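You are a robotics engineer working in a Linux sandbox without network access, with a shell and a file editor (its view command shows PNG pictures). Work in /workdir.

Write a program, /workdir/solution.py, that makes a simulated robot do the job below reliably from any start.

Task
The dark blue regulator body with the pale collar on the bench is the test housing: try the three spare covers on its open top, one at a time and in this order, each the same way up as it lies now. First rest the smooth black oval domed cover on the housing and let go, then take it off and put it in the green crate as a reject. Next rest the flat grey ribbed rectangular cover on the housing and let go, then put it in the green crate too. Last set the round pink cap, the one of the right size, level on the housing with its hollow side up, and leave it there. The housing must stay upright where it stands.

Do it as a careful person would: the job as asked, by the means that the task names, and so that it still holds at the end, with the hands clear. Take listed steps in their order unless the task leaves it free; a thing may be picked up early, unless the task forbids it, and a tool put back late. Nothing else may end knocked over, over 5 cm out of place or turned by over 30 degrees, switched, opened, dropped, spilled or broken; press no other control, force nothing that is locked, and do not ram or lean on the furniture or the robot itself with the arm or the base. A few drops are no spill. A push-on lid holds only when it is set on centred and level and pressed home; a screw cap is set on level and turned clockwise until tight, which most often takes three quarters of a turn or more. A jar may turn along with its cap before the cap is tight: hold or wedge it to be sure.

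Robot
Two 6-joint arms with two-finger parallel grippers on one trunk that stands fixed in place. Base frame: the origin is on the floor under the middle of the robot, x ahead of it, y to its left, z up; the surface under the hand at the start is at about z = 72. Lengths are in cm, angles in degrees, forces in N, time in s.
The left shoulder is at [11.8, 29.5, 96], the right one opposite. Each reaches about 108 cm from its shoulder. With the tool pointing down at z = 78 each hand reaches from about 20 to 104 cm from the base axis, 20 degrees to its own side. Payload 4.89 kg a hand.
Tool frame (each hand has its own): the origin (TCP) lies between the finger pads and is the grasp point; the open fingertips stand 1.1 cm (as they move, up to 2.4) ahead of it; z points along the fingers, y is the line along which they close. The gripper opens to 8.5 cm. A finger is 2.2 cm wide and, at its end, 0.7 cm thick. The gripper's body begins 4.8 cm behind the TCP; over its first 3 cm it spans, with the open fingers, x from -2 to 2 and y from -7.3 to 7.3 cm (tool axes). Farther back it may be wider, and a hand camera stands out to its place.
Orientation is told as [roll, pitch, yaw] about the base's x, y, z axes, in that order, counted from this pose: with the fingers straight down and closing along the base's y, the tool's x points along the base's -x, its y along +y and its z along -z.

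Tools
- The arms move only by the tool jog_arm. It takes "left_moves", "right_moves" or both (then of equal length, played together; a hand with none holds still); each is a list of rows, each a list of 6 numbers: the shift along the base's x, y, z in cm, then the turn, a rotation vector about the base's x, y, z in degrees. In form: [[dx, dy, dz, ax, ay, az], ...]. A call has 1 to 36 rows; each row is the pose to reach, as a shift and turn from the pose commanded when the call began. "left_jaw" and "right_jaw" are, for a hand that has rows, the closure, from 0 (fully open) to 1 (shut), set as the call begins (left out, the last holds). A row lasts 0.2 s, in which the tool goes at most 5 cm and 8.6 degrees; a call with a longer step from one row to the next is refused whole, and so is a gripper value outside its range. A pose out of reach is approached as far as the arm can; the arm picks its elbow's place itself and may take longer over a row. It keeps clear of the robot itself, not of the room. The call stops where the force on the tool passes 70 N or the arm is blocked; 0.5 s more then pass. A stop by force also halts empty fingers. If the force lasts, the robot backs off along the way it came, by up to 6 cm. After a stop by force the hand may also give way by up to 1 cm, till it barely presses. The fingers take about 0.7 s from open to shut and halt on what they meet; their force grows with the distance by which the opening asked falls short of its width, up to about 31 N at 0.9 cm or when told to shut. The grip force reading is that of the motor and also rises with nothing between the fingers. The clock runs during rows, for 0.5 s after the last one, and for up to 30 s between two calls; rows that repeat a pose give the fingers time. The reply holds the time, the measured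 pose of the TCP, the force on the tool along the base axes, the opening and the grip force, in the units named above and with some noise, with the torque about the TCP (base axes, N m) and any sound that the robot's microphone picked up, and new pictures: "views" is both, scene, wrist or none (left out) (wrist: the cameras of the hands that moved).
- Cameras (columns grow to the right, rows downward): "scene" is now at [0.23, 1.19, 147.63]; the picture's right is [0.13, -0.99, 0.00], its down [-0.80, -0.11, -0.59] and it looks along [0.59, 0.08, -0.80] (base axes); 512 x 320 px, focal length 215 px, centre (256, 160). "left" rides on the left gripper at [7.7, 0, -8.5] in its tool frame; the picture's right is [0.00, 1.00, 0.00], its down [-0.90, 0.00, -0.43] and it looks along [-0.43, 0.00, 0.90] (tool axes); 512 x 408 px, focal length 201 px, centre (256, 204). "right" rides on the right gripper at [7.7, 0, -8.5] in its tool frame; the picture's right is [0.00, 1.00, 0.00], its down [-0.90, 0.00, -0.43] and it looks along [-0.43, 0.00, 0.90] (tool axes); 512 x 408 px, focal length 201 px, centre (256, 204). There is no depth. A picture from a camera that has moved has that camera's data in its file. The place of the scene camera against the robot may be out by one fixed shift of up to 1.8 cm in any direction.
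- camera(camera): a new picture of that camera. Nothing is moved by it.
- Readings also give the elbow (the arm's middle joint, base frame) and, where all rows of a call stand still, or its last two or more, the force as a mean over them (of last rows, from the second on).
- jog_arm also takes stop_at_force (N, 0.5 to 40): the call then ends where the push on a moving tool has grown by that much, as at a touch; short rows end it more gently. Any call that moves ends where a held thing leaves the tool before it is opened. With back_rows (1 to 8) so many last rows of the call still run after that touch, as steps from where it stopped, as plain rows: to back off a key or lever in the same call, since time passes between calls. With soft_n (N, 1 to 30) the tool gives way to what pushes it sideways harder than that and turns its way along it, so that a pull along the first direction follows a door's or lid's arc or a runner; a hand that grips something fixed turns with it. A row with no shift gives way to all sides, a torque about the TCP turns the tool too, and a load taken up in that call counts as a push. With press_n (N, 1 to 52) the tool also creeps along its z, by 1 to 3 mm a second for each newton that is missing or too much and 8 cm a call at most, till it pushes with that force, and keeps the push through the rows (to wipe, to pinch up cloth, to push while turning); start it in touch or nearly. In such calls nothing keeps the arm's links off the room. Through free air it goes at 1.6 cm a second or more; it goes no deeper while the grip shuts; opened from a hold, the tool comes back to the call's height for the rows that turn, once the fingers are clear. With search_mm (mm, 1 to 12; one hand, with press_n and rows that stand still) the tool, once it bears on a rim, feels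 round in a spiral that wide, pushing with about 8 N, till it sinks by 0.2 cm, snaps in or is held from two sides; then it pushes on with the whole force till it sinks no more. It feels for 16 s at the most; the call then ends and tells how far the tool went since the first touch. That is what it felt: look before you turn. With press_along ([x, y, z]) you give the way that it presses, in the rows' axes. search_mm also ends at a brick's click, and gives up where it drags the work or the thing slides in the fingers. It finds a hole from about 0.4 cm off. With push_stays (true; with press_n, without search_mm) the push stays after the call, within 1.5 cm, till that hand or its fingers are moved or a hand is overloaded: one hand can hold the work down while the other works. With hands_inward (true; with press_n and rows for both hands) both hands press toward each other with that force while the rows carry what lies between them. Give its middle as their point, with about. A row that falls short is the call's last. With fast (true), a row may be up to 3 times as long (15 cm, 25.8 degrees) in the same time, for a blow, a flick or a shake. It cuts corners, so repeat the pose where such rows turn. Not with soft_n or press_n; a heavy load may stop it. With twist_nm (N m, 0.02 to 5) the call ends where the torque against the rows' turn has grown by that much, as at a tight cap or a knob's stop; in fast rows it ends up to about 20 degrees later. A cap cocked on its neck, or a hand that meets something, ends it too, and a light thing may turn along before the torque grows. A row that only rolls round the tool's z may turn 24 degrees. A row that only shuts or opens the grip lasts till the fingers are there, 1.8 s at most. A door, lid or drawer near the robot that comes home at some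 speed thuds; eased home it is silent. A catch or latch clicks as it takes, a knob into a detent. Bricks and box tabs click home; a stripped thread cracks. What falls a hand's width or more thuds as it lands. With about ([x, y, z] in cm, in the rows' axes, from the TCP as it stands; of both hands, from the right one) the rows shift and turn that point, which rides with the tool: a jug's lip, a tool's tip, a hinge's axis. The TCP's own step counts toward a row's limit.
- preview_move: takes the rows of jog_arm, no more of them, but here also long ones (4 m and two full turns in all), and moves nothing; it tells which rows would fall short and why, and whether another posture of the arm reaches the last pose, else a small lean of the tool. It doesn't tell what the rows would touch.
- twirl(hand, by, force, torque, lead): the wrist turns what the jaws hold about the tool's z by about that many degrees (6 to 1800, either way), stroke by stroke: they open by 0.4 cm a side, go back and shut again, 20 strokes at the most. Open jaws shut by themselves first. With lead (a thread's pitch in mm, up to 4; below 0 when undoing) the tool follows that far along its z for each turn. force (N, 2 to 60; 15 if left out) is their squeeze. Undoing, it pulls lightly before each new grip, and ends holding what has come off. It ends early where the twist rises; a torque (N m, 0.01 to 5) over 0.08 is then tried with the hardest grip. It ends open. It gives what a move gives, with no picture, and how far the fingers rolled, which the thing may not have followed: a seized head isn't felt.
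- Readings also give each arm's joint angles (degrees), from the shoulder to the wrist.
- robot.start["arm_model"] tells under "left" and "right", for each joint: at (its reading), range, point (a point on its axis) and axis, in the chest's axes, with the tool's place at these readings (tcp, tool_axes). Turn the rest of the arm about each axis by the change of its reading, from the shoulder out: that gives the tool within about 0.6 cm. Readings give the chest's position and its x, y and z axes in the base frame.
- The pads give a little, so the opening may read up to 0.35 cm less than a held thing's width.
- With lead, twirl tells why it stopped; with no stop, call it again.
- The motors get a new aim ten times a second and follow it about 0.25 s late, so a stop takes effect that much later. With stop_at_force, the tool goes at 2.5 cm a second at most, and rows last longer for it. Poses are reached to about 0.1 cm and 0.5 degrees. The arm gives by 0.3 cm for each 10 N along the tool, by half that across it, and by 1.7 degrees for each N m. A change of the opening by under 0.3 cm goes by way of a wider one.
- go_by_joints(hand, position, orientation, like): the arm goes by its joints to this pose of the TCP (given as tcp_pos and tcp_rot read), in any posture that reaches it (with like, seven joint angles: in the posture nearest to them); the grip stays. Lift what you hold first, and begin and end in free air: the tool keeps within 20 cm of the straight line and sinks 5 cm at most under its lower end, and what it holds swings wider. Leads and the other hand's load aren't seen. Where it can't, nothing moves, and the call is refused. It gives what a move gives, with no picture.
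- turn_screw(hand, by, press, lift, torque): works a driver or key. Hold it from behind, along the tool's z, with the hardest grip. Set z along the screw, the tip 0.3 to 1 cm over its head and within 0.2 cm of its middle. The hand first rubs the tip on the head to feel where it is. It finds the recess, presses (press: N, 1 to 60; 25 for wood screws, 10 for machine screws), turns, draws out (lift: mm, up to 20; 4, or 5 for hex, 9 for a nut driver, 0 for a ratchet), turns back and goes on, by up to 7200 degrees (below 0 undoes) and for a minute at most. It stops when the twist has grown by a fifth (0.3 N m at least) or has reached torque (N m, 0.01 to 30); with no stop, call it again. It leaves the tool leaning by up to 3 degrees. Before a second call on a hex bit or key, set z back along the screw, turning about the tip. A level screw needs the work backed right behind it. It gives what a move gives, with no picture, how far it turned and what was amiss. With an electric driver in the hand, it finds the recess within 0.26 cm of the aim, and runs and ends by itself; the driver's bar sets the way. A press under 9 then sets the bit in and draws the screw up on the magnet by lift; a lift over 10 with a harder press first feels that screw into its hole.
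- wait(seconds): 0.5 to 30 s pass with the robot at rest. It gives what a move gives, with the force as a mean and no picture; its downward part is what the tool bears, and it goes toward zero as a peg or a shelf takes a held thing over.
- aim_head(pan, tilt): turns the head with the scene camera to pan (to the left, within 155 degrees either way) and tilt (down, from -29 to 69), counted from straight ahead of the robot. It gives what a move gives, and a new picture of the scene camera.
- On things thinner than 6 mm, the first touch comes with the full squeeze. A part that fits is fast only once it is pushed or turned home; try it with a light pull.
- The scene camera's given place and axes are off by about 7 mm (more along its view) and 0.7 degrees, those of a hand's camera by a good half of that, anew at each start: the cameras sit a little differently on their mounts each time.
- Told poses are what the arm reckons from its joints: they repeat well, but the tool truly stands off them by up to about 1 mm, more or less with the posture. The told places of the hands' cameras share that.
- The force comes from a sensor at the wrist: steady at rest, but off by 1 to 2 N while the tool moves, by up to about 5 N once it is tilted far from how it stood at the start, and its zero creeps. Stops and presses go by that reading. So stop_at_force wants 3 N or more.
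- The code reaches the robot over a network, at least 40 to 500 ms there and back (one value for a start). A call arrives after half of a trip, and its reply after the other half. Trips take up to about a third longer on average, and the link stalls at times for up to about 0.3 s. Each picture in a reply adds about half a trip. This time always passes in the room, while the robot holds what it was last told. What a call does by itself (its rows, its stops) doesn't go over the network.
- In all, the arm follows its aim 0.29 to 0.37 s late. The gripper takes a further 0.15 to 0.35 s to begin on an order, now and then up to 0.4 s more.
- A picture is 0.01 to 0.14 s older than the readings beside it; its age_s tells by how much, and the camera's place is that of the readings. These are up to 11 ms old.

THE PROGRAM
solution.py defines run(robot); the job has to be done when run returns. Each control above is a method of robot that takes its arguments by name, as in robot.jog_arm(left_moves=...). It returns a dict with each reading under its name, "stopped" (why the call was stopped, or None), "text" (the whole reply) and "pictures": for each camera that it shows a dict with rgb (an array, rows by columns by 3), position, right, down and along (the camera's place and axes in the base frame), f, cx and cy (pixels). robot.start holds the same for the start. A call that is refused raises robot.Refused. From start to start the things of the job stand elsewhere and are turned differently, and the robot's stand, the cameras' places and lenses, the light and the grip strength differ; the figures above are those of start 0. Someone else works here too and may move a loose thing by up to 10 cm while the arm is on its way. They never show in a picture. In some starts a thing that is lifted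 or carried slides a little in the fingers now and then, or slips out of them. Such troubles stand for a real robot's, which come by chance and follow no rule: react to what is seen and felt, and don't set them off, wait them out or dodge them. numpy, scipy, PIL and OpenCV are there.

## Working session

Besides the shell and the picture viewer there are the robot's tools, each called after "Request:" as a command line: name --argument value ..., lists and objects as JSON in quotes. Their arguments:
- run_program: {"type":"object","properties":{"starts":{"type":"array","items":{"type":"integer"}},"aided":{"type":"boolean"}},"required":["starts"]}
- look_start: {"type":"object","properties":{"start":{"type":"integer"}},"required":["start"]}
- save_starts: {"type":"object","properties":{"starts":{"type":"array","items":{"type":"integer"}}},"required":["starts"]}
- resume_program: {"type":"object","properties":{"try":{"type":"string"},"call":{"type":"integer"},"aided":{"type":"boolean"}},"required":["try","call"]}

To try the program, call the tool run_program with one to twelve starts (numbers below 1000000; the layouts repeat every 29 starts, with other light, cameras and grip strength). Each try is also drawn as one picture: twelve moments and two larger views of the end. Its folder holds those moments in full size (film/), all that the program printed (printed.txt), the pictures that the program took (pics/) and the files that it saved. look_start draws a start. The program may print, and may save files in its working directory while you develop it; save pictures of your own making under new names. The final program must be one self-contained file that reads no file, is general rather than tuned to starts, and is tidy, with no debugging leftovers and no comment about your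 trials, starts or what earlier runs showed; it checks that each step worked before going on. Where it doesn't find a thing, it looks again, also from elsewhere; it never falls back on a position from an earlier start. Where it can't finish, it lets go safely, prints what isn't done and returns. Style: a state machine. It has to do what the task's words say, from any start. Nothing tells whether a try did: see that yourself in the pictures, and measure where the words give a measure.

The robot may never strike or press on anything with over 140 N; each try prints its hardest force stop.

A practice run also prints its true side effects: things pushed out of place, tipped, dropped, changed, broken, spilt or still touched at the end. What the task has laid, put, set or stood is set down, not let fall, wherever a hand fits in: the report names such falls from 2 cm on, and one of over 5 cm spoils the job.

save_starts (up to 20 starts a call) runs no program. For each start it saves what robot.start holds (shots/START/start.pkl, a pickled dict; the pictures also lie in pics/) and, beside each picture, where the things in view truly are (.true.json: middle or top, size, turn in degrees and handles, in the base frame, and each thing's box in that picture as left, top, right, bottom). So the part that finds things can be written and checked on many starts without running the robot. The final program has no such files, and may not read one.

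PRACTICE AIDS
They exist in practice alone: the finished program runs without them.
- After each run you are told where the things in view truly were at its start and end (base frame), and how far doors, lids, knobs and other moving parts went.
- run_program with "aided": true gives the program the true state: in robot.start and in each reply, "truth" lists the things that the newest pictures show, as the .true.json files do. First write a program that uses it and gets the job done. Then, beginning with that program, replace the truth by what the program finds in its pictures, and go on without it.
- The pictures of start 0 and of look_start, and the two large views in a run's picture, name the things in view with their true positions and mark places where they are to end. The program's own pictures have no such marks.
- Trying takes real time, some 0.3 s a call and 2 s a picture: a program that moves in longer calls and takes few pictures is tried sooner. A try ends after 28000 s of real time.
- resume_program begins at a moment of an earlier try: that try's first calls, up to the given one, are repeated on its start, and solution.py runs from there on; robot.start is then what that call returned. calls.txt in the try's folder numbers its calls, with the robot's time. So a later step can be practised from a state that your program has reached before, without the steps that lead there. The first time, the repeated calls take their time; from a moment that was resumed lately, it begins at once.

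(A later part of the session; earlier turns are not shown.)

View /workdir/dev/a.png

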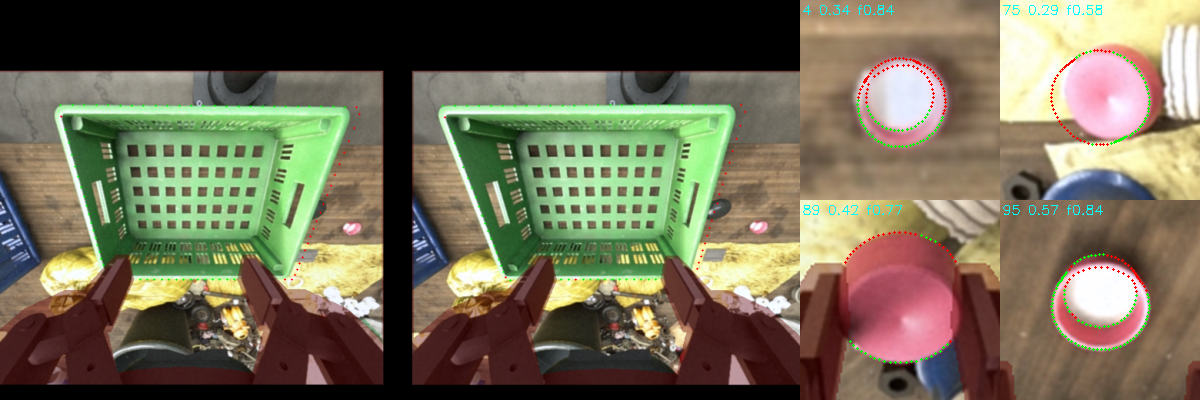

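```bash
cd /workdir && wc -l src/*.py && cat src/a_geometry.py src/b_vision.py
```

```text
  205 src/a_geometry.py
  355 src/b_vision.py
  179 src/c_planning.py
  125 src/d_arm.py
  178 src/e_workplace.py
  278 src/f_job.py
 1320 total
"""Try the three spare covers on the test housing; crate the two rejects and leave the cap on.

The left hand does the work and its camera does the measuring. Lengths are in cm, angles in
degrees and forces in N, in the base frame unless said otherwise.
"""
import itertools
from dataclasses import dataclass, field
from enum import Enum, auto

import cv2
import numpy as np
from scipy import ndimage
from scipy.optimize import least_squares
from scipy.spatial.transform import Rotation

# ------------------------------------------------------------------------------------ geometry

X, Y, UP = np.eye(3)
FINGERS_DOWN = np.diag([-1.0, 1.0, -1.0])
LEVEL = 7.0  # a smaller tilt counts as none


def turn(vector):
    """The matrix of a rotation vector."""
    return Rotation.from_rotvec(vector, degrees=True).as_matrix()


def turn_between(old, new):
    """The rotation vector that takes one set of axes to another."""
    return Rotation.from_matrix(new @ old.T).as_rotvec(degrees=True)


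def tool_axes(yaw=0.0, lean=0.0):
    """Fingers down, leant about the line along which they close, then turned about the vertical."""
    return turn(yaw * UP) @ turn(lean * Y) @ FINGERS_DOWN


def heading(vector):
    return np.degrees(np.arctan2(vector[1], vector[0]))


def wrap(angle, period=360.0):
    return (angle + period / 2) % period - period / 2


def at_height(point, z):
    return np.array([point[0], point[1], z], float)


def apart(a, b):
    """The level distance between two points."""
    return float(np.hypot(a[0] - b[0], a[1] - b[1]))


def box(xs, ys, zs):
    return np.array(list(itertools.product(xs, ys, zs)), float)


def ring(radius, z, radius_y=None):
    a = np.linspace(0, 2 * np.pi, 48, endpoint=False)
    return np.column_stack([radius * np.cos(a), (radius_y or radius) * np.sin(a), np.full(48, z)])


def block(*half):
    return box(*[(-h, h) for h in half])


def drum(radius, half_height):
    return np.vstack([ring(radius, -half_height), ring(radius, half_height)])


def level_grid(centre, half, cell):
    """Points of a level square; columns run along x, rows along y."""
    steps = np.arange(-round(half / cell), round(half / cell) + 1) * cell
    x, y = np.meshgrid(steps, steps)
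    return np.stack([x, y, np.zeros_like(x)], -1) + centre


@dataclass
class Pose:
    """A place and axes; for a thing seen, also how well the pictures bear it out (0 to 1)."""
    at: np.ndarray
    axes: np.ndarray
    trust: float = 0.0

    def to_base(self, points):
        return points @ self.axes.T + self.at

    def to_own(self, points):
        return (points - self.at) @ self.axes

    def carrying(self, inner):
        """The pose in the base frame of something whose pose is given in this one."""
        return Pose(self.to_base(inner.at), self.axes @ inner.axes, inner.trust)

    def seen_from(self, frame):
        return Pose(frame.to_own(self.at), frame.axes.T @ self.axes, self.trust)

    def nudged(self, change):
        return Pose(self.at + change[:3], turn(change[3:]) @ self.axes)

    def shifted(self, shift):
        return Pose(self.at + shift, self.axes, self.trust)

    def advanced(self, distance):
        return self.shifted(distance * self.axes[:, 2])

    def flipped(self):
        return Pose(self.at, self.axes @ turn(180 * X), self.trust)

    def levelled(self, most=180.0):
        """Turned toward level the shortest way, by that angle at most."""
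        axis = np.cross(self.axes[:, 2], UP)
        back = min(self.tilt, most) * axis / (np.linalg.norm(axis) + 1e-9)
        return Pose(self.at, turn(back) @ self.axes, self.trust)

    def way_to(self, goal, step):
        """Evenly spaced poses up to the goal, at most a step and 8 degrees apart."""
        change = np.append(goal.at - self.at, turn_between(self.axes, goal.axes))
        count = int(max(np.linalg.norm(change[:3]) / step, np.linalg.norm(change[3:]) / 8)) + 1
        return [self.nudged(change * (k + 1) / count) for k in range(count)]

    @property
    def tilt(self):
        return float(np.degrees(np.arccos(np.clip(self.axes[2, 2], -1, 1))))


# ------------------------------------------------------------------------------------- gripper

FULL_GAP = 8.5


def fingertip(gap):
    """How far the fingertips stand ahead of the TCP: they swing forward on links as they close."""
    return np.sqrt(5.75 ** 2 - (gap / 2 - 0.55) ** 2) - 3.3


def gripper_solids(gap):
    """Convex pieces (corner points, tool frame) that make up the hand: pads, links, palm, camera."""
    inner, tip = gap / 2, fingertip(gap)
    pad = np.vstack([box((-1.1, 1.1), (inner, inner + 0.8), (tip,)),
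                     box((-1.1, 1.1), (inner, inner + 1.4), (tip - 3.9,))])
    links = np.vstack([box((-1.9, 1.9), (inner + 0.3, inner + 1.5), (tip - 3.9,)),
                       box((-1.4, 1.4), (inner + 3.1,), (tip - 4.5,)),
                       box((-1.9, 1.9), (0.9, 7.3), (-8.0,))])
    palm = np.vstack([ring(3.75, -6.5, 4.3), ring(4.5, -20.0)])
    camera = box((4.0, 10.8), (-2.6, 2.6), (-14.0, -7.2))
    return [pad, pad * (1, -1, 1), links, links * (1, -1, 1), palm, camera]


# -------------------------------------------------------------------------------------- things

@dataclass(eq=False)
class Shape:
    """A thing about its middle: the room it takes, its convex parts (points, colour) from the top down,
    further colours that show within its outline, and the trust that tells it from its look-alikes."""
    name: str
    body: np.ndarray
    parts: list
    patches: tuple = ()
    round: bool = False
    sure: float = 0.5

    @property
    def half(self):
        return self.body.max(axis=0)

    @property
    def radius(self):
        return np.linalg.norm(self.body[:, :2], axis=1).max()

    @property
    def skin(self):
        return np.vstack([points for points, _ in self.parts])

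    def foot(self, pose):
        return pose.to_base(self.body)[:, 2].min()

    def top(self, pose):
        return pose.to_base(self.body)[:, 2].max()


DOME = Shape("black domed cover", drum(3.95, 1.4), [(np.vstack(
    [ring(3.87 * np.cos(a) ** 0.78, 2.42 * np.sin(a) - 1.16, 2.76 * np.cos(a) ** 0.78)
     for a in np.linspace(0, 1.5, 12)]), "black")], sure=0.62)
PLATE = Shape("grey ribbed cover", block(3.2, 2.4, 0.25), [(block(3.16, 2.38, 0.2), "grey")])
CAP = Shape("pink cap", drum(1.9, 0.8), [(np.vstack([ring(1.9, 0.74), ring(1.68, -0.8)]), "pink")],
            patches=("pale", "grey"), round=True, sure=0.35)
CAP_MOUTH, CAP_LINER = (1.7, 0.76), (1.5, -0.5)  # radius and height of its opening, and of the white disc inside
HOUSING = Shape("housing", np.vstack([ring(3.1, -2.25), ring(3.1, 0.0), ring(2.4, 2.25)]),
                [(ring(1.52, 2.25), "blue"),
                 (np.vstack([ring(2.15, 2.1), ring(2.4, 1.7), ring(2.4, 1.0)]), "pale"),
                 (ring(3.1, -2.25), "blue")], round=True, sure=0.35)
CRATE = Shape("green crate", block(20, 15, 8.5), [(block(20, 15, 8.5), "green")])
CRATE_FLOOR = 1.2  # over the bench


def surface(shape):
    """Points spread over a thing, to keep clear of."""
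    if shape is CRATE:
        walls = box(*[np.arange(-half, half + 0.1, step) for half, step in zip(CRATE.half, (1, 1, 4.25))])
        return walls[(abs(walls[:, :2]) >= CRATE.half[:2] - 2).any(axis=1)]
    if shape is PLATE:
        return box(*[np.linspace(-half, half, 7) for half in PLATE.half])
    return np.vstack([shape.body * (scale, scale, 1) for scale in (1, 0.6, 0.2)])


# ------------------------------------------------------------------------------------ pictures

def ramp(value, none, full):
    return np.clip((value - none) / (full - none), 0, 1)


# How much a pixel looks like each colour, from its red and blue tints and its brightness.
# Glossy black also takes on a green or olive sheen from the crate and the bench.
COLOURS = {
    "black": lambda r, b, light: (ramp(np.hypot(r + 0.06, b + 0.1), 0.24, 0.17) * ramp(r + b / 2, 0.03, -0.02)
                                  * ramp(light, 150, 110)),
    "grey": lambda r, b, light: (ramp(np.hypot(r, b), 0.13, 0.06)
                                 * ramp(light, 30, 55) * ramp(light, 250, 225)),
    "pink": lambda r, b, light: ramp(r, 0.15, 0.3) * ramp(b - 0.15 * r, -0.08, -0.01),
    "blue": lambda r, b, light: ramp(b, 0.08, 0.2) * ramp(r, 0.03, -0.07),
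    "pale": lambda r, b, light: ramp(np.hypot(r, b), 0.3, 0.16) * ramp(light, 90, 140),
    "green": lambda r, b, light: ramp(r, -0.12, -0.22) * ramp(b, -0.05, -0.14),
}


def sample(image, pixels):
    """The image's values at pixel positions (column, row); zero outside."""
    pixels = np.asarray(pixels, np.float32)
    grid = pixels[None] if pixels.ndim == 2 else pixels
    values = cv2.remap(image, grid[..., 0], grid[..., 1], cv2.INTER_LINEAR)
    return values[0] if pixels.ndim == 2 else values


def tints(rgb):
    logs = np.log(rgb + 8)
    return logs[..., 0] - logs[..., 1], logs[..., 2] - logs[..., 1], rgb[..., 1]


def colour_gains(pictures):
    """Gains that take out a camera's colour cast, from the bright, nearly colourless things it sees."""
    rgb = np.vstack([cv2.blur(p["rgb"], (3, 3))[::2, ::2].reshape(-1, 3) for p in pictures]).astype(np.float32)
    red, blue, _ = tints(rgb[(rgb[:, 1] > np.percentile(rgb[:, 1], 65)) & (rgb.max(1) < 245)])
    cast = np.array([0.05, -0.07])
    for reach in (0.14, 0.11, 0.08, 0.06, 0.05, 0.05):
        near = np.hypot(red - cast[0], blue - cast[1]) < reach
        if near.sum() > 50:
            cast = np.array([np.median(red[near]), np.percentile(blue[near], 70)])
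    return np.exp([-cast[0], 0, -cast[1]])


class View:
    """A picture with its camera, corrected for the mount's error and the colour cast."""

    def __init__(self, picture, mount=np.zeros(6), gains=np.ones(3)):
        told = np.column_stack([picture["right"], picture["down"], picture["along"]])
        self.eye = Pose(np.asarray(picture["position"], float), told).carrying(Pose(mount[:3], turn(mount[3:])))
        self.focal = picture["f"]
        self.centre = np.array([picture["cx"], picture["cy"]]) - 0.5
        self.rgb = cv2.GaussianBlur((picture["rgb"] * gains).astype(np.float32), (0, 0), 0.6)
        self.colours = {}
        self.clear = np.zeros(self.rgb.shape[:2], np.float32)
        self.clear[2:-2, 2:-2] = 1
        if "tool" in picture:
            for solid in gripper_solids(picture["gap"])[:-1]:
                self.hide(picture["tool"].to_base(np.maximum(solid, (-np.inf, -np.inf, -8.0))))

    def pixels(self, points):
        own = self.eye.to_own(points)
        return self.centre + self.focal * own[..., :2] / np.maximum(own[..., 2:], 0.1)

    def rays(self, pixels):
        own = np.column_stack([(pixels - self.centre) / self.focal, np.ones(len(pixels))])
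        return own @ self.eye.axes.T / np.linalg.norm(own, axis=1, keepdims=True)

    def colour(self, name):
        if name not in self.colours:
            self.colours[name] = COLOURS[name](*tints(self.rgb)).astype(np.float32)
        return self.colours[name]

    def paint(self, image, points, value, margin=0):
        """Fill the outline of a convex solid."""
        hull = cv2.convexHull(np.round(self.pixels(points)).astype(np.int32))
        cv2.fillConvexPoly(image, hull, value)
        if margin:
            cv2.polylines(image, [hull], True, value, 2 * margin)
        return image

    def hide(self, points):
        """Leave out what a convex solid covers."""
        self.paint(self.clear, points, 0, 2)

    def texture(self, grid, coarse=5.0):
        """The fine pattern of light and dark at a grid's points, and where it can be seen."""
        pixels = self.pixels(grid)
        logs = np.log(sample(self.rgb.mean(2), pixels) + 15)
        fine = cv2.GaussianBlur(logs, (0, 0), 0.8) - cv2.GaussianBlur(logs, (0, 0), coarse)
        return np.clip(128 + 250 * fine, 0, 255).astype(np.uint8), (sample(self.clear, pixels) > 0.99).astype(np.uint8)


# --------------------------------------------------------------------------------- calibration

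def meeting(first_eye, first_rays, second_eye, second_rays):
    """Where the rays from two places come closest, and by how much they miss each other."""
    across, base = np.cross(first_rays, second_rays), second_eye - first_eye
    size = np.linalg.norm(across, axis=1)
    distances = (np.cross(base, second_rays) * across).sum(1) / size ** 2
    return first_eye + first_rays * distances[:, None], across @ base / size


def common_marks(views, grid):
    """For each pair of views, the pixels at which both show the same marks on a level surface."""
    flat = [view.texture(grid) for view in views]
    marks = []
    for i, j in itertools.combinations(range(len(views)), 2):
        (first, first_seen), (second, second_seen) = flat[i], flat[j]
        both = cv2.erode(first_seen & second_seen, np.ones((25, 25)))
        here = cv2.goodFeaturesToTrack(first, 250, 0.005, 9, mask=both, blockSize=7)
        if here is None:
            continue
        there, found, _ = cv2.calcOpticalFlowPyrLK(first, second, here, None, winSize=(17, 17), maxLevel=3)
        alike = [k for k in np.flatnonzero(found) if cv2.matchTemplate(
            cv2.getRectSubPix(first, (17, 17), here[k, 0].tolist()),
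            cv2.getRectSubPix(second, (17, 17), there[k, 0].tolist()), cv2.TM_CCOEFF_NORMED)[0, 0] > 0.9]
        if alike:
            cell = grid[0, 1, 0] - grid[0, 0, 0]
            places = [grid[0, 0] + cell * np.pad(spots[alike, 0], ((0, 0), (0, 1))) for spots in (here, there)]
            marks.append((i, j, views[i].pixels(places[0]), views[j].pixels(places[1])))
    return marks


def calibrate(pictures, middle):
    """The hand camera's mount error (shift and turn in its own axes) and the bench's height.

    With the right mount, the rays from any two pictures to the same mark meet.
    """
    told = [View(picture) for picture in pictures]

    def crossings(mount, marks):
        eyes = [view.eye.carrying(Pose(mount[:3], turn(mount[3:]))) for view in told]
        misses, heights = [], []
        for i, j, here, there in marks:
            a = told[i].rays(here) @ told[i].eye.axes @ eyes[i].axes.T
            b = told[j].rays(there) @ told[j].eye.axes @ eyes[j].axes.T
            points, miss = meeting(eyes[i].at, a, eyes[j].at, b)
            misses.append(miss)
            heights.append(points[:, 2])
        return np.concatenate(misses), np.concatenate(heights)

    mount, bench = np.zeros(6), middle[2]
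    for _ in range(2):
        marks = common_marks([View(p, mount) for p in pictures], level_grid(at_height(middle, bench), 36, 0.15))
        if sum(len(mark[2]) for mark in marks) < 150:
            return None
        mount = least_squares(lambda m: np.append(crossings(m, marks)[0], 0.03 * m), mount,
                              loss="soft_l1", f_scale=0.03).x
        bench = np.percentile(crossings(mount, marks)[1], 15)
    return mount, bench


# ------------------------------------------------------------------------------ finding things

def through(view, pose, disc, pixels):
    """Which pixels look through a disc (radius, height) on a thing's axis."""
    eye, rays = pose.to_own(view.eye.at), view.rays(pixels) @ pose.axes
    return np.linalg.norm(eye[:2] + rays[:, :2] * (disc[1] - eye[2]) / rays[:, 2:], axis=1) < disc[0]


def outlines(view, shape, pose):
    """For each visible border of a colour: points along it, their pixels and the directions out of the colour."""
    clear = view.clear.copy()

    def border(colour, own, ahead, clear):
        spots = view.pixels(pose.to_base(own))
        along = view.pixels(pose.to_base(ahead)) - spots
        outward = along[:, ::-1] * (1, -1) / (np.linalg.norm(along, axis=1, keepdims=True) + 1e-9)
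        shown = (sample(clear, spots + outward) > 0.99) & (sample(clear, spots - outward) > 0.99)
        if shown.any():
            yield colour, own[shown], spots[shown], outward[shown]

    for points, colour in shape.parts:
        pixels = view.pixels(pose.to_base(points))
        order = cv2.convexHull(pixels.astype(np.float32), returnPoints=False)[:, 0]
        loop = points[np.append(order, order[0])]
        run = np.append(0, np.cumsum(np.linalg.norm(np.diff(loop, axis=0), axis=1)))
        stops = (np.arange(90) + 0.5) / 90 * run[-1]
        own, ahead = (np.column_stack([np.interp(s, run, axis) for axis in loop.T]) for s in (stops, stops + 0.01))
        yield from border(colour, own, ahead, clear)
        view.paint(clear, pose.to_base(points), 0)
    if shape is CAP and pose.to_own(view.eye.at)[2] > 0:
        for disc, other in itertools.permutations((CAP_MOUTH, CAP_LINER)):
            own = ring(*disc)[through(view, pose, other, view.pixels(pose.to_base(ring(*disc))))]
            if len(own):
                yield from border("pink", own, own @ turn(UP).T, view.clear)


def edges(view, colour, spots, outward, reach):
    """How far out from each spot the colour ends, in pixels, and how plainly (0 to 1)."""
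    offsets = np.arange(-reach, reach + 0.01, 0.25)
    sideways = outward[:, None, ::-1] * (1, -1)

    def profile(image, *shifts):
        return np.mean([sample(image, spots[:, None] + (offsets[:, None] + shift) * outward[:, None] + side * sideways)
                        for shift in shifts for side in (-1, 1)], axis=0)

    inner, outer = profile(view.rgb, -0.75), profile(view.rgb, 0.75)
    change = outer - inner
    step = np.linalg.norm(change, axis=2)
    level = (inner + outer) / 2 + 20
    contrast = np.linalg.norm(change / level, axis=2) + 3 * np.std(change / level, axis=2)
    match = view.colour(colour)
    ending = np.maximum(profile(match, -1.5, -2.5), profile(match, -3.5, -4.5) * (0.8 if colour == "black" else 0.3))
    if colour == "black":  # its glossy rim mirrors what lies round it, only darker
        ending = np.maximum(ending, 0.8 * profile(match, -8, -10) * ramp(np.mean(change / level, axis=2), 0.02, 0.08))
    ending *= 1 - 0.8 * profile(match, 1.5, 2.5)
    peak = (step >= cv2.dilate(step, np.ones((1, 5)))) & (profile(view.clear, 0) > 0.99)
    peak[:, [0, -1]] = False
    plain = peak * ending * contrast / (contrast + 0.25)
    best = np.argmax(plain * np.exp(-0.5 * (offsets / reach) ** 2), axis=1)
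    return offsets[best], plain[np.arange(len(best)), best]


def fit(views, shape, guess, height_play=0.5, tilt_play=0.1, reach=8):
    """Pull the shape's outline onto its edges in the views; the plays tell how far the guess may be off."""
    play = np.array([10, 10, height_play, tilt_play, tilt_play, 0.01 if shape.round and guess.tilt < 20 else 60])
    change, probes = np.zeros(6), np.diag([0.01] * 3 + [0.1] * 3)
    for span in (reach, reach, reach / 2 + 1, 3, 2, 2):
        pose, slopes, misses, weights = guess.nudged(change), [], [], []
        probed = [guess.nudged(change + probe) for probe in probes]
        for view in views:
            unit = max(1.0, 0.035 * min(shape.radius, 5) * view.focal / np.linalg.norm(pose.at - view.eye.at))
            for colour, own, spots, outward in outlines(view, shape, pose):
                miss, plain = edges(view, colour, spots, unit * outward, span)
                slopes.append(np.column_stack([((view.pixels(p.to_base(own)) - spots) * outward).sum(1)
                                               for p in probed]) / np.diag(probes) / unit)
                misses.append(miss)
                weights.append(plain)
        if sum(map(len, misses)) < 15:
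            return Pose(guess.at, guess.axes)
        slopes, misses, weights = map(np.concatenate, (slopes, misses, weights))
        step = np.zeros(6)
        for scale in np.geomspace(span, max(span / 5, 0.5), 5):
            weighted = slopes.T * weights / (1 + ((misses - slopes @ step) / scale) ** 2) ** 2
            step = np.linalg.solve(weighted @ slopes + np.diag(play ** -2.0), weighted @ misses - change / play ** 2)
        change += step
    pose = guess.nudged(change)
    outlined = np.mean((weights > 0.12) & (abs(misses - slopes @ step) < 1.2))
    pose.trust = float(outlined * filled(views, shape, pose))
    return pose


def filled(views, shape, pose):
    """How much of the shape's visible area has its colours: evenly on the plate, round a white liner in the cap."""
    matching = area = 0.0
    for view in views:
        clear = view.clear.copy()
        for points, colour in shape.parts:
            core = points * (0.75 if shape is DOME else 1)
            inside = view.paint(np.zeros_like(clear), pose.to_base(core), 1) * clear > 0
            if not inside.any():
                continue
            match = np.max([view.colour(each)[inside] for each in (colour, *shape.patches)], axis=0)
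            if shape is PLATE:
                light = np.log(view.rgb[inside, 1] + 8)
                match *= ramp(abs(light - np.median(light)), 0.5, 0.1)
            if shape is CAP:
                pixels, pink = np.argwhere(inside)[:, ::-1], view.colour(colour)[inside]
                mouth, liner = (through(view, pose, disc, pixels) for disc in (CAP_MOUTH, CAP_LINER))
                if pose.to_own(view.eye.at)[2] > 0:
                    match[mouth] = np.where(liner, 1 - pink, pink)[mouth]
                else:
                    match[liner] = pink[liner]
            matching += match.sum()
            area += inside.sum()
            clear[inside] = 0
    return matching / max(area, 1)


def candidates(view, shape, centre, half, count=3):
    """Where in a level square the view has a patch with the shape's colour and outline."""
    radius = shape.radius
    cell = max(radius / 15, 0.2)
    rise = shape.half[2] * UP if shape in (HOUSING, CRATE) else 0
    grid = level_grid(centre + rise, half + radius, cell)
    pixels = view.pixels(grid)
    seen = sample(view.clear, pixels)
    size = round(radius / cell) + 5

    def stencil(points, yaw):
        hull = cv2.convexHull(np.round((points @ turn(yaw * UP).T)[:, :2] / cell + size).astype(np.int32))
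        return cv2.fillConvexPoly(np.zeros((2 * size + 1,) * 2, np.float32), hull, 1)

    def share(colour, area):
        match = sample(view.colour(colour), pixels) * seen
        total, shown = (cv2.filter2D(image, -1, area, borderType=cv2.BORDER_CONSTANT) for image in (match, seen))
        return total / np.maximum(shown, 0.7 * area.sum())

    points, colour = shape.parts[0]
    yaws, scores = [0] if shape.round else range(0, 180, 15), []
    for yaw in yaws:
        inside = stencil(points, yaw)
        if shape is HOUSING:
            scores.append(np.sqrt(abs(share(colour, inside) * share("pale", stencil(shape.parts[1][0], yaw) - inside))))
        else:
            scores.append(share(colour, inside) - share(colour, cv2.dilate(inside, np.ones((7, 7))) - inside))
    score, found = np.max(scores, axis=0), []
    for _ in range(count):
        row, column = np.unravel_index(np.argmax(score), score.shape)
        if score[row, column] < 0.15:
            break
        yaw = yaws[np.argmax([each[row, column] for each in scores])]
        found.append(Pose(grid[row, column] - rise, turn(yaw * UP)))
        cv2.circle(score, (int(column), int(row)), int(radius / cell), 0, -1)
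    return found


def sightings(views, shape, centre, half, height_play=0.1):
    """The places in a level square where the views may show the thing lying level, likeliest first."""
    guesses = []
    for view in views:
        guesses += [guess for guess in candidates(view, shape, centre, half)
                    if all(apart(guess.at, other.at) > 1.5 for other in guesses)]
    found = []
    for pose in sorted((fit(views, shape, guess, height_play) for guess in guesses), key=lambda pose: -pose.trust):
        if all(apart(pose.at, other.at) > shape.radius for other in found):
            found.append(pose)
    return found


def shows_ribs(view, pose):
    """Whether the plate's upper side is seen to be lined along it much more than across it."""
    pixels = view.pixels(pose.to_base(level_grid(0.15 * UP, 1.9, 0.05)))
    if pose.to_own(view.eye.at)[2] < 0 or sample(view.clear, pixels).mean() < 0.95:
        return False
    logs = np.log(sample(view.rgb.mean(2), pixels) + 15)
    fine = logs - cv2.GaussianBlur(logs, (0, 0), 5)
    return np.median(fine, axis=1).std() - np.median(fine, axis=0).std() > 0.01


def fit_any_way(views, shape, guess, grounds):
    """The pose of a cover that may lie at any tilt, either way up, at about one of the given heights."""
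    tilts = [np.zeros(3)] + [tilt * turn(way * UP) @ X for tilt in (35, 80) for way in range(0, 360, 45)]
    other_way = turn(90 * UP if shape is PLATE else 180 * X)
    poses = []
    for ground, tilt, axes in itertools.product(grounds, tilts, (guess.axes, guess.axes @ other_way)):
        start = Pose(guess.at, turn(tilt) @ axes)
        start = start.shifted((ground - shape.foot(start)) * UP)
        poses.append(fit(views, shape, start, height_play=3, tilt_play=30, reach=12))
        if not tilt.any():
            poses.append(fit(views, shape, start, height_play=3, reach=12))

    def likelihood(pose):
        sunk = max(min(grounds) - 0.8 - shape.foot(pose), 0)
        return pose.trust - 0.04 * (1 < pose.tilt < 179) - 0.2 * sunk

    best = max(poses, key=likelihood)
    if shape is PLATE and not any(shows_ribs(view, best) for view in views):
        return best.flipped()
    return best
```

```bash
cd /workdir && cat src/c_planning.py src/d_arm.py
```

```text
# ------------------------------------------------------------------------------- keeping clear

def stereo_points(first, second, nearest=9.0):
    """Points on whatever two views show; the second is the first shifted toward the picture's right."""
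    base = np.linalg.norm(second.eye.at - first.eye.at)
    span = 16 * int(np.ceil(first.focal * base / nearest / 16))
    matcher = cv2.StereoSGBM_create(0, span, 5, P1=600, P2=2400, uniquenessRatio=12, speckleWindowSize=120,
                                    speckleRange=1, mode=cv2.STEREO_SGBM_MODE_SGBM_3WAY)
    images = [np.clip(255 * (view.rgb / 255) ** 0.6, 0, 255).astype(np.uint8) for view in (first, second)]

    def shifts(a, b):
        a, b = (np.pad(image, ((0, 0), (span, 0), (0, 0))) for image in (a, b))
        return matcher.compute(a, b)[:, span:].astype(np.float32) / 16

    forth, back = shifts(*images), shifts(images[1][:, ::-1], images[0][:, ::-1])[:, ::-1]
    here = np.stack(np.meshgrid(*map(np.arange, forth.shape[::-1])), -1).astype(np.float32)
    there = here - forth[..., None] * (1, 0)
    sure = ((forth > 2) & (abs(sample(np.ascontiguousarray(back), there) - forth) < 1)
            & (first.clear > 0) & (sample(second.clear, there) > 0.99))
    sure = cv2.erode(sure.astype(np.uint8), np.ones((3, 3))) > 0
    sure &= cv2.blur(first.colour("green"), (25, 25)) < 0.2  # the crate's lattice matches itself
    return meeting(first.eye.at, first.rays(here[sure]), second.eye.at, second.rays(there[sure]))[0]


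class Relief:
    """The heights of whatever stands in front of the robot, as last seen from above."""
    CELL = 0.5

    def __init__(self):
        self.grid = level_grid(np.array([70.0, 10.0, 0.0]), 70, self.CELL)
        self.tall = np.zeros(self.grid.shape[:2])

    def heights(self, points, bench):
        """The top of the points in each cell, without specks; zero where there are none."""
        size = len(self.grid)
        cells = np.round((points - self.grid[0, 0])[:, :2] / self.CELL).astype(int)
        inside = ((cells >= 0) & (cells < size)).all(1)
        heights = np.zeros((size, size))
        np.maximum.at(heights, (cells[inside, 1], cells[inside, 0]), points[inside, 2])
        heights = np.minimum(heights, ndimage.rank_filter(heights, -4, size=3))
        peaks, _ = ndimage.label(heights > bench + 6, np.ones((3, 3)))
        return heights * (np.bincount(peaks.ravel())[peaks] > 20)

    def add_tall(self, points, bench):
        """Keep for good what stands tall, since views from close by miss its upper part."""
        heights = self.heights(points[points[:, 2] < bench + 52], bench)
        self.tall = np.maximum(self.tall, heights * (heights > bench + 10))
        self.grid[..., 2] = np.maximum(self.grid[..., 2], self.tall)

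    def update(self, points, bench, centre, reach):
        heights = self.heights(points[np.linalg.norm((points - centre)[:, :2], axis=1) < reach], bench)
        self.grid[..., 2] = np.maximum(np.where(heights > 0, heights, self.grid[..., 2]), self.tall)

    def under(self, shape, pose):
        """The cells that a thing covers."""
        corners = np.round((pose.to_base(shape.skin) - self.grid[0, 0])[:, :2] / self.CELL).astype(np.int32)
        outline = cv2.fillConvexPoly(np.zeros(self.tall.shape, np.uint8), cv2.convexHull(corners), 1)
        near = ndimage.distance_transform_edt(outline == 0) * self.CELL <= 1.0
        return near & (self.grid[..., 2] <= shape.top(pose) + 1.5)

    def vacate(self, shape, pose):
        self.grid[self.under(shape, pose), 2] = shape.foot(pose)

    def points(self, without):
        """The seen points but those on the given things, each a shape and its pose."""
        keep = self.grid[..., 2] > 0
        for shape, pose in without:
            keep &= ~self.under(shape, pose)
        return self.grid[keep]

    def bare_spots(self, bench, things):
        """Points of the bench, each with the radius of the level room around it."""
        heights = self.grid[..., 2]
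        bare = ndimage.binary_closing(heights > bench - 1.2, iterations=5)
        bare &= ndimage.median_filter(heights, 5) < bench + 1.2
        for shape, pose in things:
            bare &= ~self.under(shape, pose)
        room = ndimage.distance_transform_edt(bare)[::4, ::4] * self.CELL
        return list(zip(self.grid[::4, ::4][room > 0], room[room > 0]))


def nearby(obstacles, point):
    return obstacles[abs(obstacles - point)[:, :2].max(axis=1) < 30]


class Bulk:
    """The room taken by a wrist, its hand with the fingers anywhere between two gaps, and points that it holds."""
    WRIST_RADIUS = 5.8

    def __init__(self, model, narrow, wide, held=None):
        joints, left, tcp = np.array(model["point"]), np.array(model["axis"][1]), np.array(model["tcp"])
        last_axis = np.array(model["axis"][6])
        centre = tcp + (joints[5] - tcp) @ last_axis * last_axis
        self.base, self.hand_length, self.wrist_length = joints[0], *np.linalg.norm([centre - tcp, centre - joints[5]], axis=1)
        self.hand_aside, self.forearm_aside = (centre - joints[0]) @ left, (joints[4] - joints[5]) @ left
        inner, outer, tip = narrow / 2, wide / 2, fingertip(narrow)
        # In the tool's frame: x from and to, |y| from and to, and how far ahead in z.
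        self.blocks = [(-1.1, 1.1, inner, outer + 0.8, tip), (-1.1, 1.1, inner, outer + 1.4, tip - 1.2),
                       (-2.2, 2.2, inner, outer + 3.3, tip - 3.8), (-2.4, 2.4, 0, 7.7, -4.5),
                       (-4.6, 4.6, 0, 4.8, -6.0), (4.0, 11.5, 0, 3.3, -6.7)]
        if held is not None:
            self.blocks.append((held[:, 0].min(), held[:, 0].max(), 0, abs(held[:, 1]).max(), held[:, 2].max()))

    def wrist(self, tool):
        """Points along the wrist's links, from behind the hand to the end of the forearm."""
        centre = tool.advanced(-self.hand_length).at
        pan = heading(centre - self.base) - np.degrees(np.arcsin(self.hand_aside / max(apart(centre, self.base), 15)))
        left = turn(pan * UP) @ Y
        back = np.cross(left, tool.axes[:, 2])
        knee = centre + self.wrist_length * back / (np.linalg.norm(back) + 1e-9)
        return [centre] + [knee + share * self.forearm_aside * left for share in (0, 0.5, 1)]

    def overlap(self, obstacles, tool, margin):
        """How far the hand has to draw back to clear the points that come within a margin of its sides."""
        x, y, z = tool.to_own(obstacles).T
        lacks = [ahead - z[(x > x0 - margin) & (x < x1 + margin) & (abs(y) > y0 - margin) & (abs(y) < y1 + margin)]
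                 for x0, x1, y0, y1, ahead in self.blocks]
        for point in self.wrist(tool):
            x, y, z = (obstacles - point).T
            lacks.append(z[np.hypot(x, y) < self.WRIST_RADIUS + margin / 2] + self.WRIST_RADIUS)
        return np.concatenate(lacks).max(initial=-np.inf)

    def raised_clear(self, obstacles, tool, margin=3.0, headroom=1.5):
        """The pose raised until the hand is clear of the obstacles."""
        obstacles = nearby(obstacles, tool.at)
        while (lack := self.overlap(obstacles, tool, margin) + headroom) > 0.01:
            tool = tool.shifted(min(lack, 3.0) * UP)
        return tool


def arch(heights):
    """The lowest line without a dip that stays at or over evenly spaced heights."""
    line = np.array(heights, float)
    for i, j in itertools.combinations(range(len(line)), 2):
        line[i:j + 1] = np.maximum(line[i:j + 1], np.linspace(heights[i], heights[j], j - i + 1))
    return line


@dataclass
class Grasp:
    """A way to take a cover: the tool's axes, the cover's width between the fingers and their opening,
    how far along the tool's x they are off its middle, and how far their tips are to go past its middle."""
    axes: np.ndarray
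    width: float
    opening: float
    offset: float
    depth: float

    def tool(self, pose):
        return Pose(pose.at + self.offset * self.axes[:, 0], self.axes).advanced(self.depth - fingertip(self.width))


def grasps(model, shape, pose, obstacles, ground, failed):
    """The ways to take a cover by its edge, best first: deep, roomy, upright and unlike those that failed."""
    obstacles = nearby(obstacles, pose.at)
    own_axes = pose.axes if pose.tilt > LEVEL else pose.levelled().axes
    offsets = (0, -1.2, 1.2) if shape is PLATE else (0,)
    rated = []
    for angle, offset, lean, slack in itertools.product(range(0, 360, 15), offsets, (0, -12, 12, -25, 25), (1.8, 0.8)):
        own = turn(angle * UP) @ X
        across, width = own_axes @ own, np.ptp(shape.body @ own)
        yaw, roll = wrap(heading(across) - 90), np.degrees(np.arcsin(np.clip(across[2], -1, 1)))
        skew = abs(wrap(angle, 90)) if shape is PLATE else 0  # the closing fingers turn a skew plate square
        if abs(yaw) > 140 or abs(roll) > 40 or (skew and offset):
            continue
        axes = turn(yaw * UP) @ turn(roll * X) @ tool_axes(0, lean)
        wanted = min(shape.half[2] / max(abs(own_axes[:, 2] @ axes[:, 2]), 0.3) + 1.0, 2.4)
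        grasp = Grasp(axes, width, min(width + slack, FULL_GAP), offset, wanted)
        bulk = Bulk(model, width, grasp.opening)
        depths = [wanted - max(bulk.overlap(obstacles, grasp.tool(pose), margin), 0) for margin in (0.3, 0.7, 1.5, 3)]
        grasp.depth = max(depths[0], 0.3)
        room = np.mean(ramp(np.array(depths), -1.0, np.clip(pose.at[2] - ground, 0.25, wanted)))
        awkward = (abs(yaw) / 900 + abs(roll) / 150 + abs(lean) / 60 + abs(offset) / 8 + 0.15 * (slack < 1)
                   + 0.12 * (width < 2 * shape.half[0] - 0.5) + 0.6 * (skew > 0) + max(-depths[0], 0) / 5
                   + 0.4 * sum(abs(other @ across) > 0.9 for other in failed))
        rated.append((room - awkward, grasp))
    return [grasp for _, grasp in sorted(rated, key=lambda entry: -entry[0])]


# ---------------------------------------------------------------------------------------- arms

class Setback(Exception):
    """A step has not worked, but may do so at another go."""
    weight = 1


class Missing(Setback):
    """A search of the whole bench has not turned a thing up."""
    weight = 4


class Dropped(Setback):
    """The held cover has left the fingers."""

    def __init__(self, where):
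        super().__init__("it slipped out of the fingers")
        self.where = where


@dataclass
class Load:
    """A held cover, its pose in the tool's frame and its width between the fingers."""
    shape: Shape
    pose: Pose
    width: float


class Arm:
    def __init__(self, robot, side):
        self.robot, self.side = robot, side
        self.model, self.load = robot.start["arm_model"][side], None
        self.read(robot.start)

    def read(self, reply):
        turned = Rotation.from_euler("xyz", reply[f"{self.side}_tcp_rot"], degrees=True).as_matrix()
        self.tool = Pose(np.array(reply[f"{self.side}_tcp_pos"], float), turned @ FINGERS_DOWN)
        self.gap = float(np.clip(reply[f"{self.side}_finger_gap"], 0, FULL_GAP))

    @property
    def held(self):
        return self.tool.carrying(self.load.pose)

    def bulk(self, gap=None):
        """The room that the hand takes with its load, or while its fingers go to a new gap."""
        held = self.load.pose.to_base(self.load.shape.body) if self.load else None
        return Bulk(self.model, *sorted((self.gap, gap or self.gap)), held)

    def resting(self, spot, yaw, most_lean=35.0):
        """The tool's pose that stands the load on a spot, as level as a lean of the hand can make it."""
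        lying = Pose(spot, tool_axes(yaw) @ self.load.pose.axes)
        upper = lying if lying.tilt < 90 else lying.flipped()
        lean = upper.levelled(most_lean if upper.tilt > LEVEL else 0).axes @ upper.axes.T
        lying, axes = Pose(spot, lean @ lying.axes), lean @ tool_axes(yaw)
        return Pose(spot + (spot[2] - self.load.shape.foot(lying)) * UP - axes @ self.load.pose.at, axes)

    def rows(self, poses):
        return {f"{self.side}_moves": [np.append(pose.at - self.tool.at, turn_between(self.tool.axes, pose.axes)).tolist()
                                       for pose in poses]}

    def reaches(self, *poses):
        return f"{self.side} hand would fall short" not in self.robot.preview_move(**self.rows(poses))

    def jog(self, poses, gap=None, **options):
        """Go through the poses; tells whether a push on the hand stopped it."""
        if gap is not None:
            options[f"{self.side}_jaw"] = float(np.clip(1 - gap / FULL_GAP, 0, 1))
        for first in range(0, len(poses), 36):
            reply = self.robot.jog_arm(**self.rows(poses[first:first + 36]), **options)
            self.read(reply)
            if self.load and (self.gap < self.load.width / 2 or "left the tool" in (reply["stopped"] or "")):
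                self.load = None
                raise Dropped(self.tool.at)
            if reply["stopped"]:
                if "force on the tool" not in reply["stopped"]:
                    raise Setback(reply["stopped"])
                return True
        return False

    def follow(self, poses, gap=None, slack=0.8):
        """Go through the poses and come to rest at the last."""
        goal = poses[-1]
        if self.jog(poses + [goal, goal], gap):
            raise Setback(f"the {self.side} hand was stopped on its way")
        turned = np.linalg.norm(turn_between(self.tool.axes, goal.axes))
        if np.linalg.norm(goal.at - self.tool.at) > slack or turned > 3:
            raise Setback(f"the {self.side} hand fell short")

    def move(self, goal, gap=None, step=3.5):
        self.follow(self.tool.way_to(goal, step), gap)

    def draw_back(self, distance):
        """Go back along the fingers by that distance, or as far as the arm reaches."""
        self.follow(self.tool.way_to(self.tool.advanced(-distance), 1.5), slack=np.inf)

    def feel(self, goal):
        """Creep toward the goal, slowest at the end; tells whether the hand touched something first."""
        way = goal.at - self.tool.at
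        near = goal.shifted(-way * min(2.0 / np.linalg.norm(way), 1))
        return self.jog(self.tool.way_to(near, 0.25) + near.way_to(goal, 0.1), stop_at_force=3)

    def grip(self, shape, pose, width):
        self.jog([self.tool], gap=0.0)
        if abs(self.gap - width) > 0.7:
            raise Setback(f"the fingers closed to {self.gap:.1f} cm instead of {width:.1f} cm")
        inner = pose.seen_from(self.tool)
        self.load = Load(shape, Pose(inner.at * (1, 0, 1), inner.axes), width)

    def release(self):
        self.load = None
        self.jog([self.tool], self.gap + 1.6)

    def set_down(self, rest):
        """Lower the load by feel to about that pose of the tool, let go and draw back; gives the load's pose."""
        if not self.feel(rest.shifted(-0.8 * UP)):
            raise Setback("nothing bore the cover up")
        if self.tool.at[2] > rest.at[2] + 1.6:
            raise Setback("something was in the cover's way")
        self.move(self.tool.shifted(0.05 * UP))
        pose = self.held
        self.release()
        self.draw_back(6)
        return pose
```

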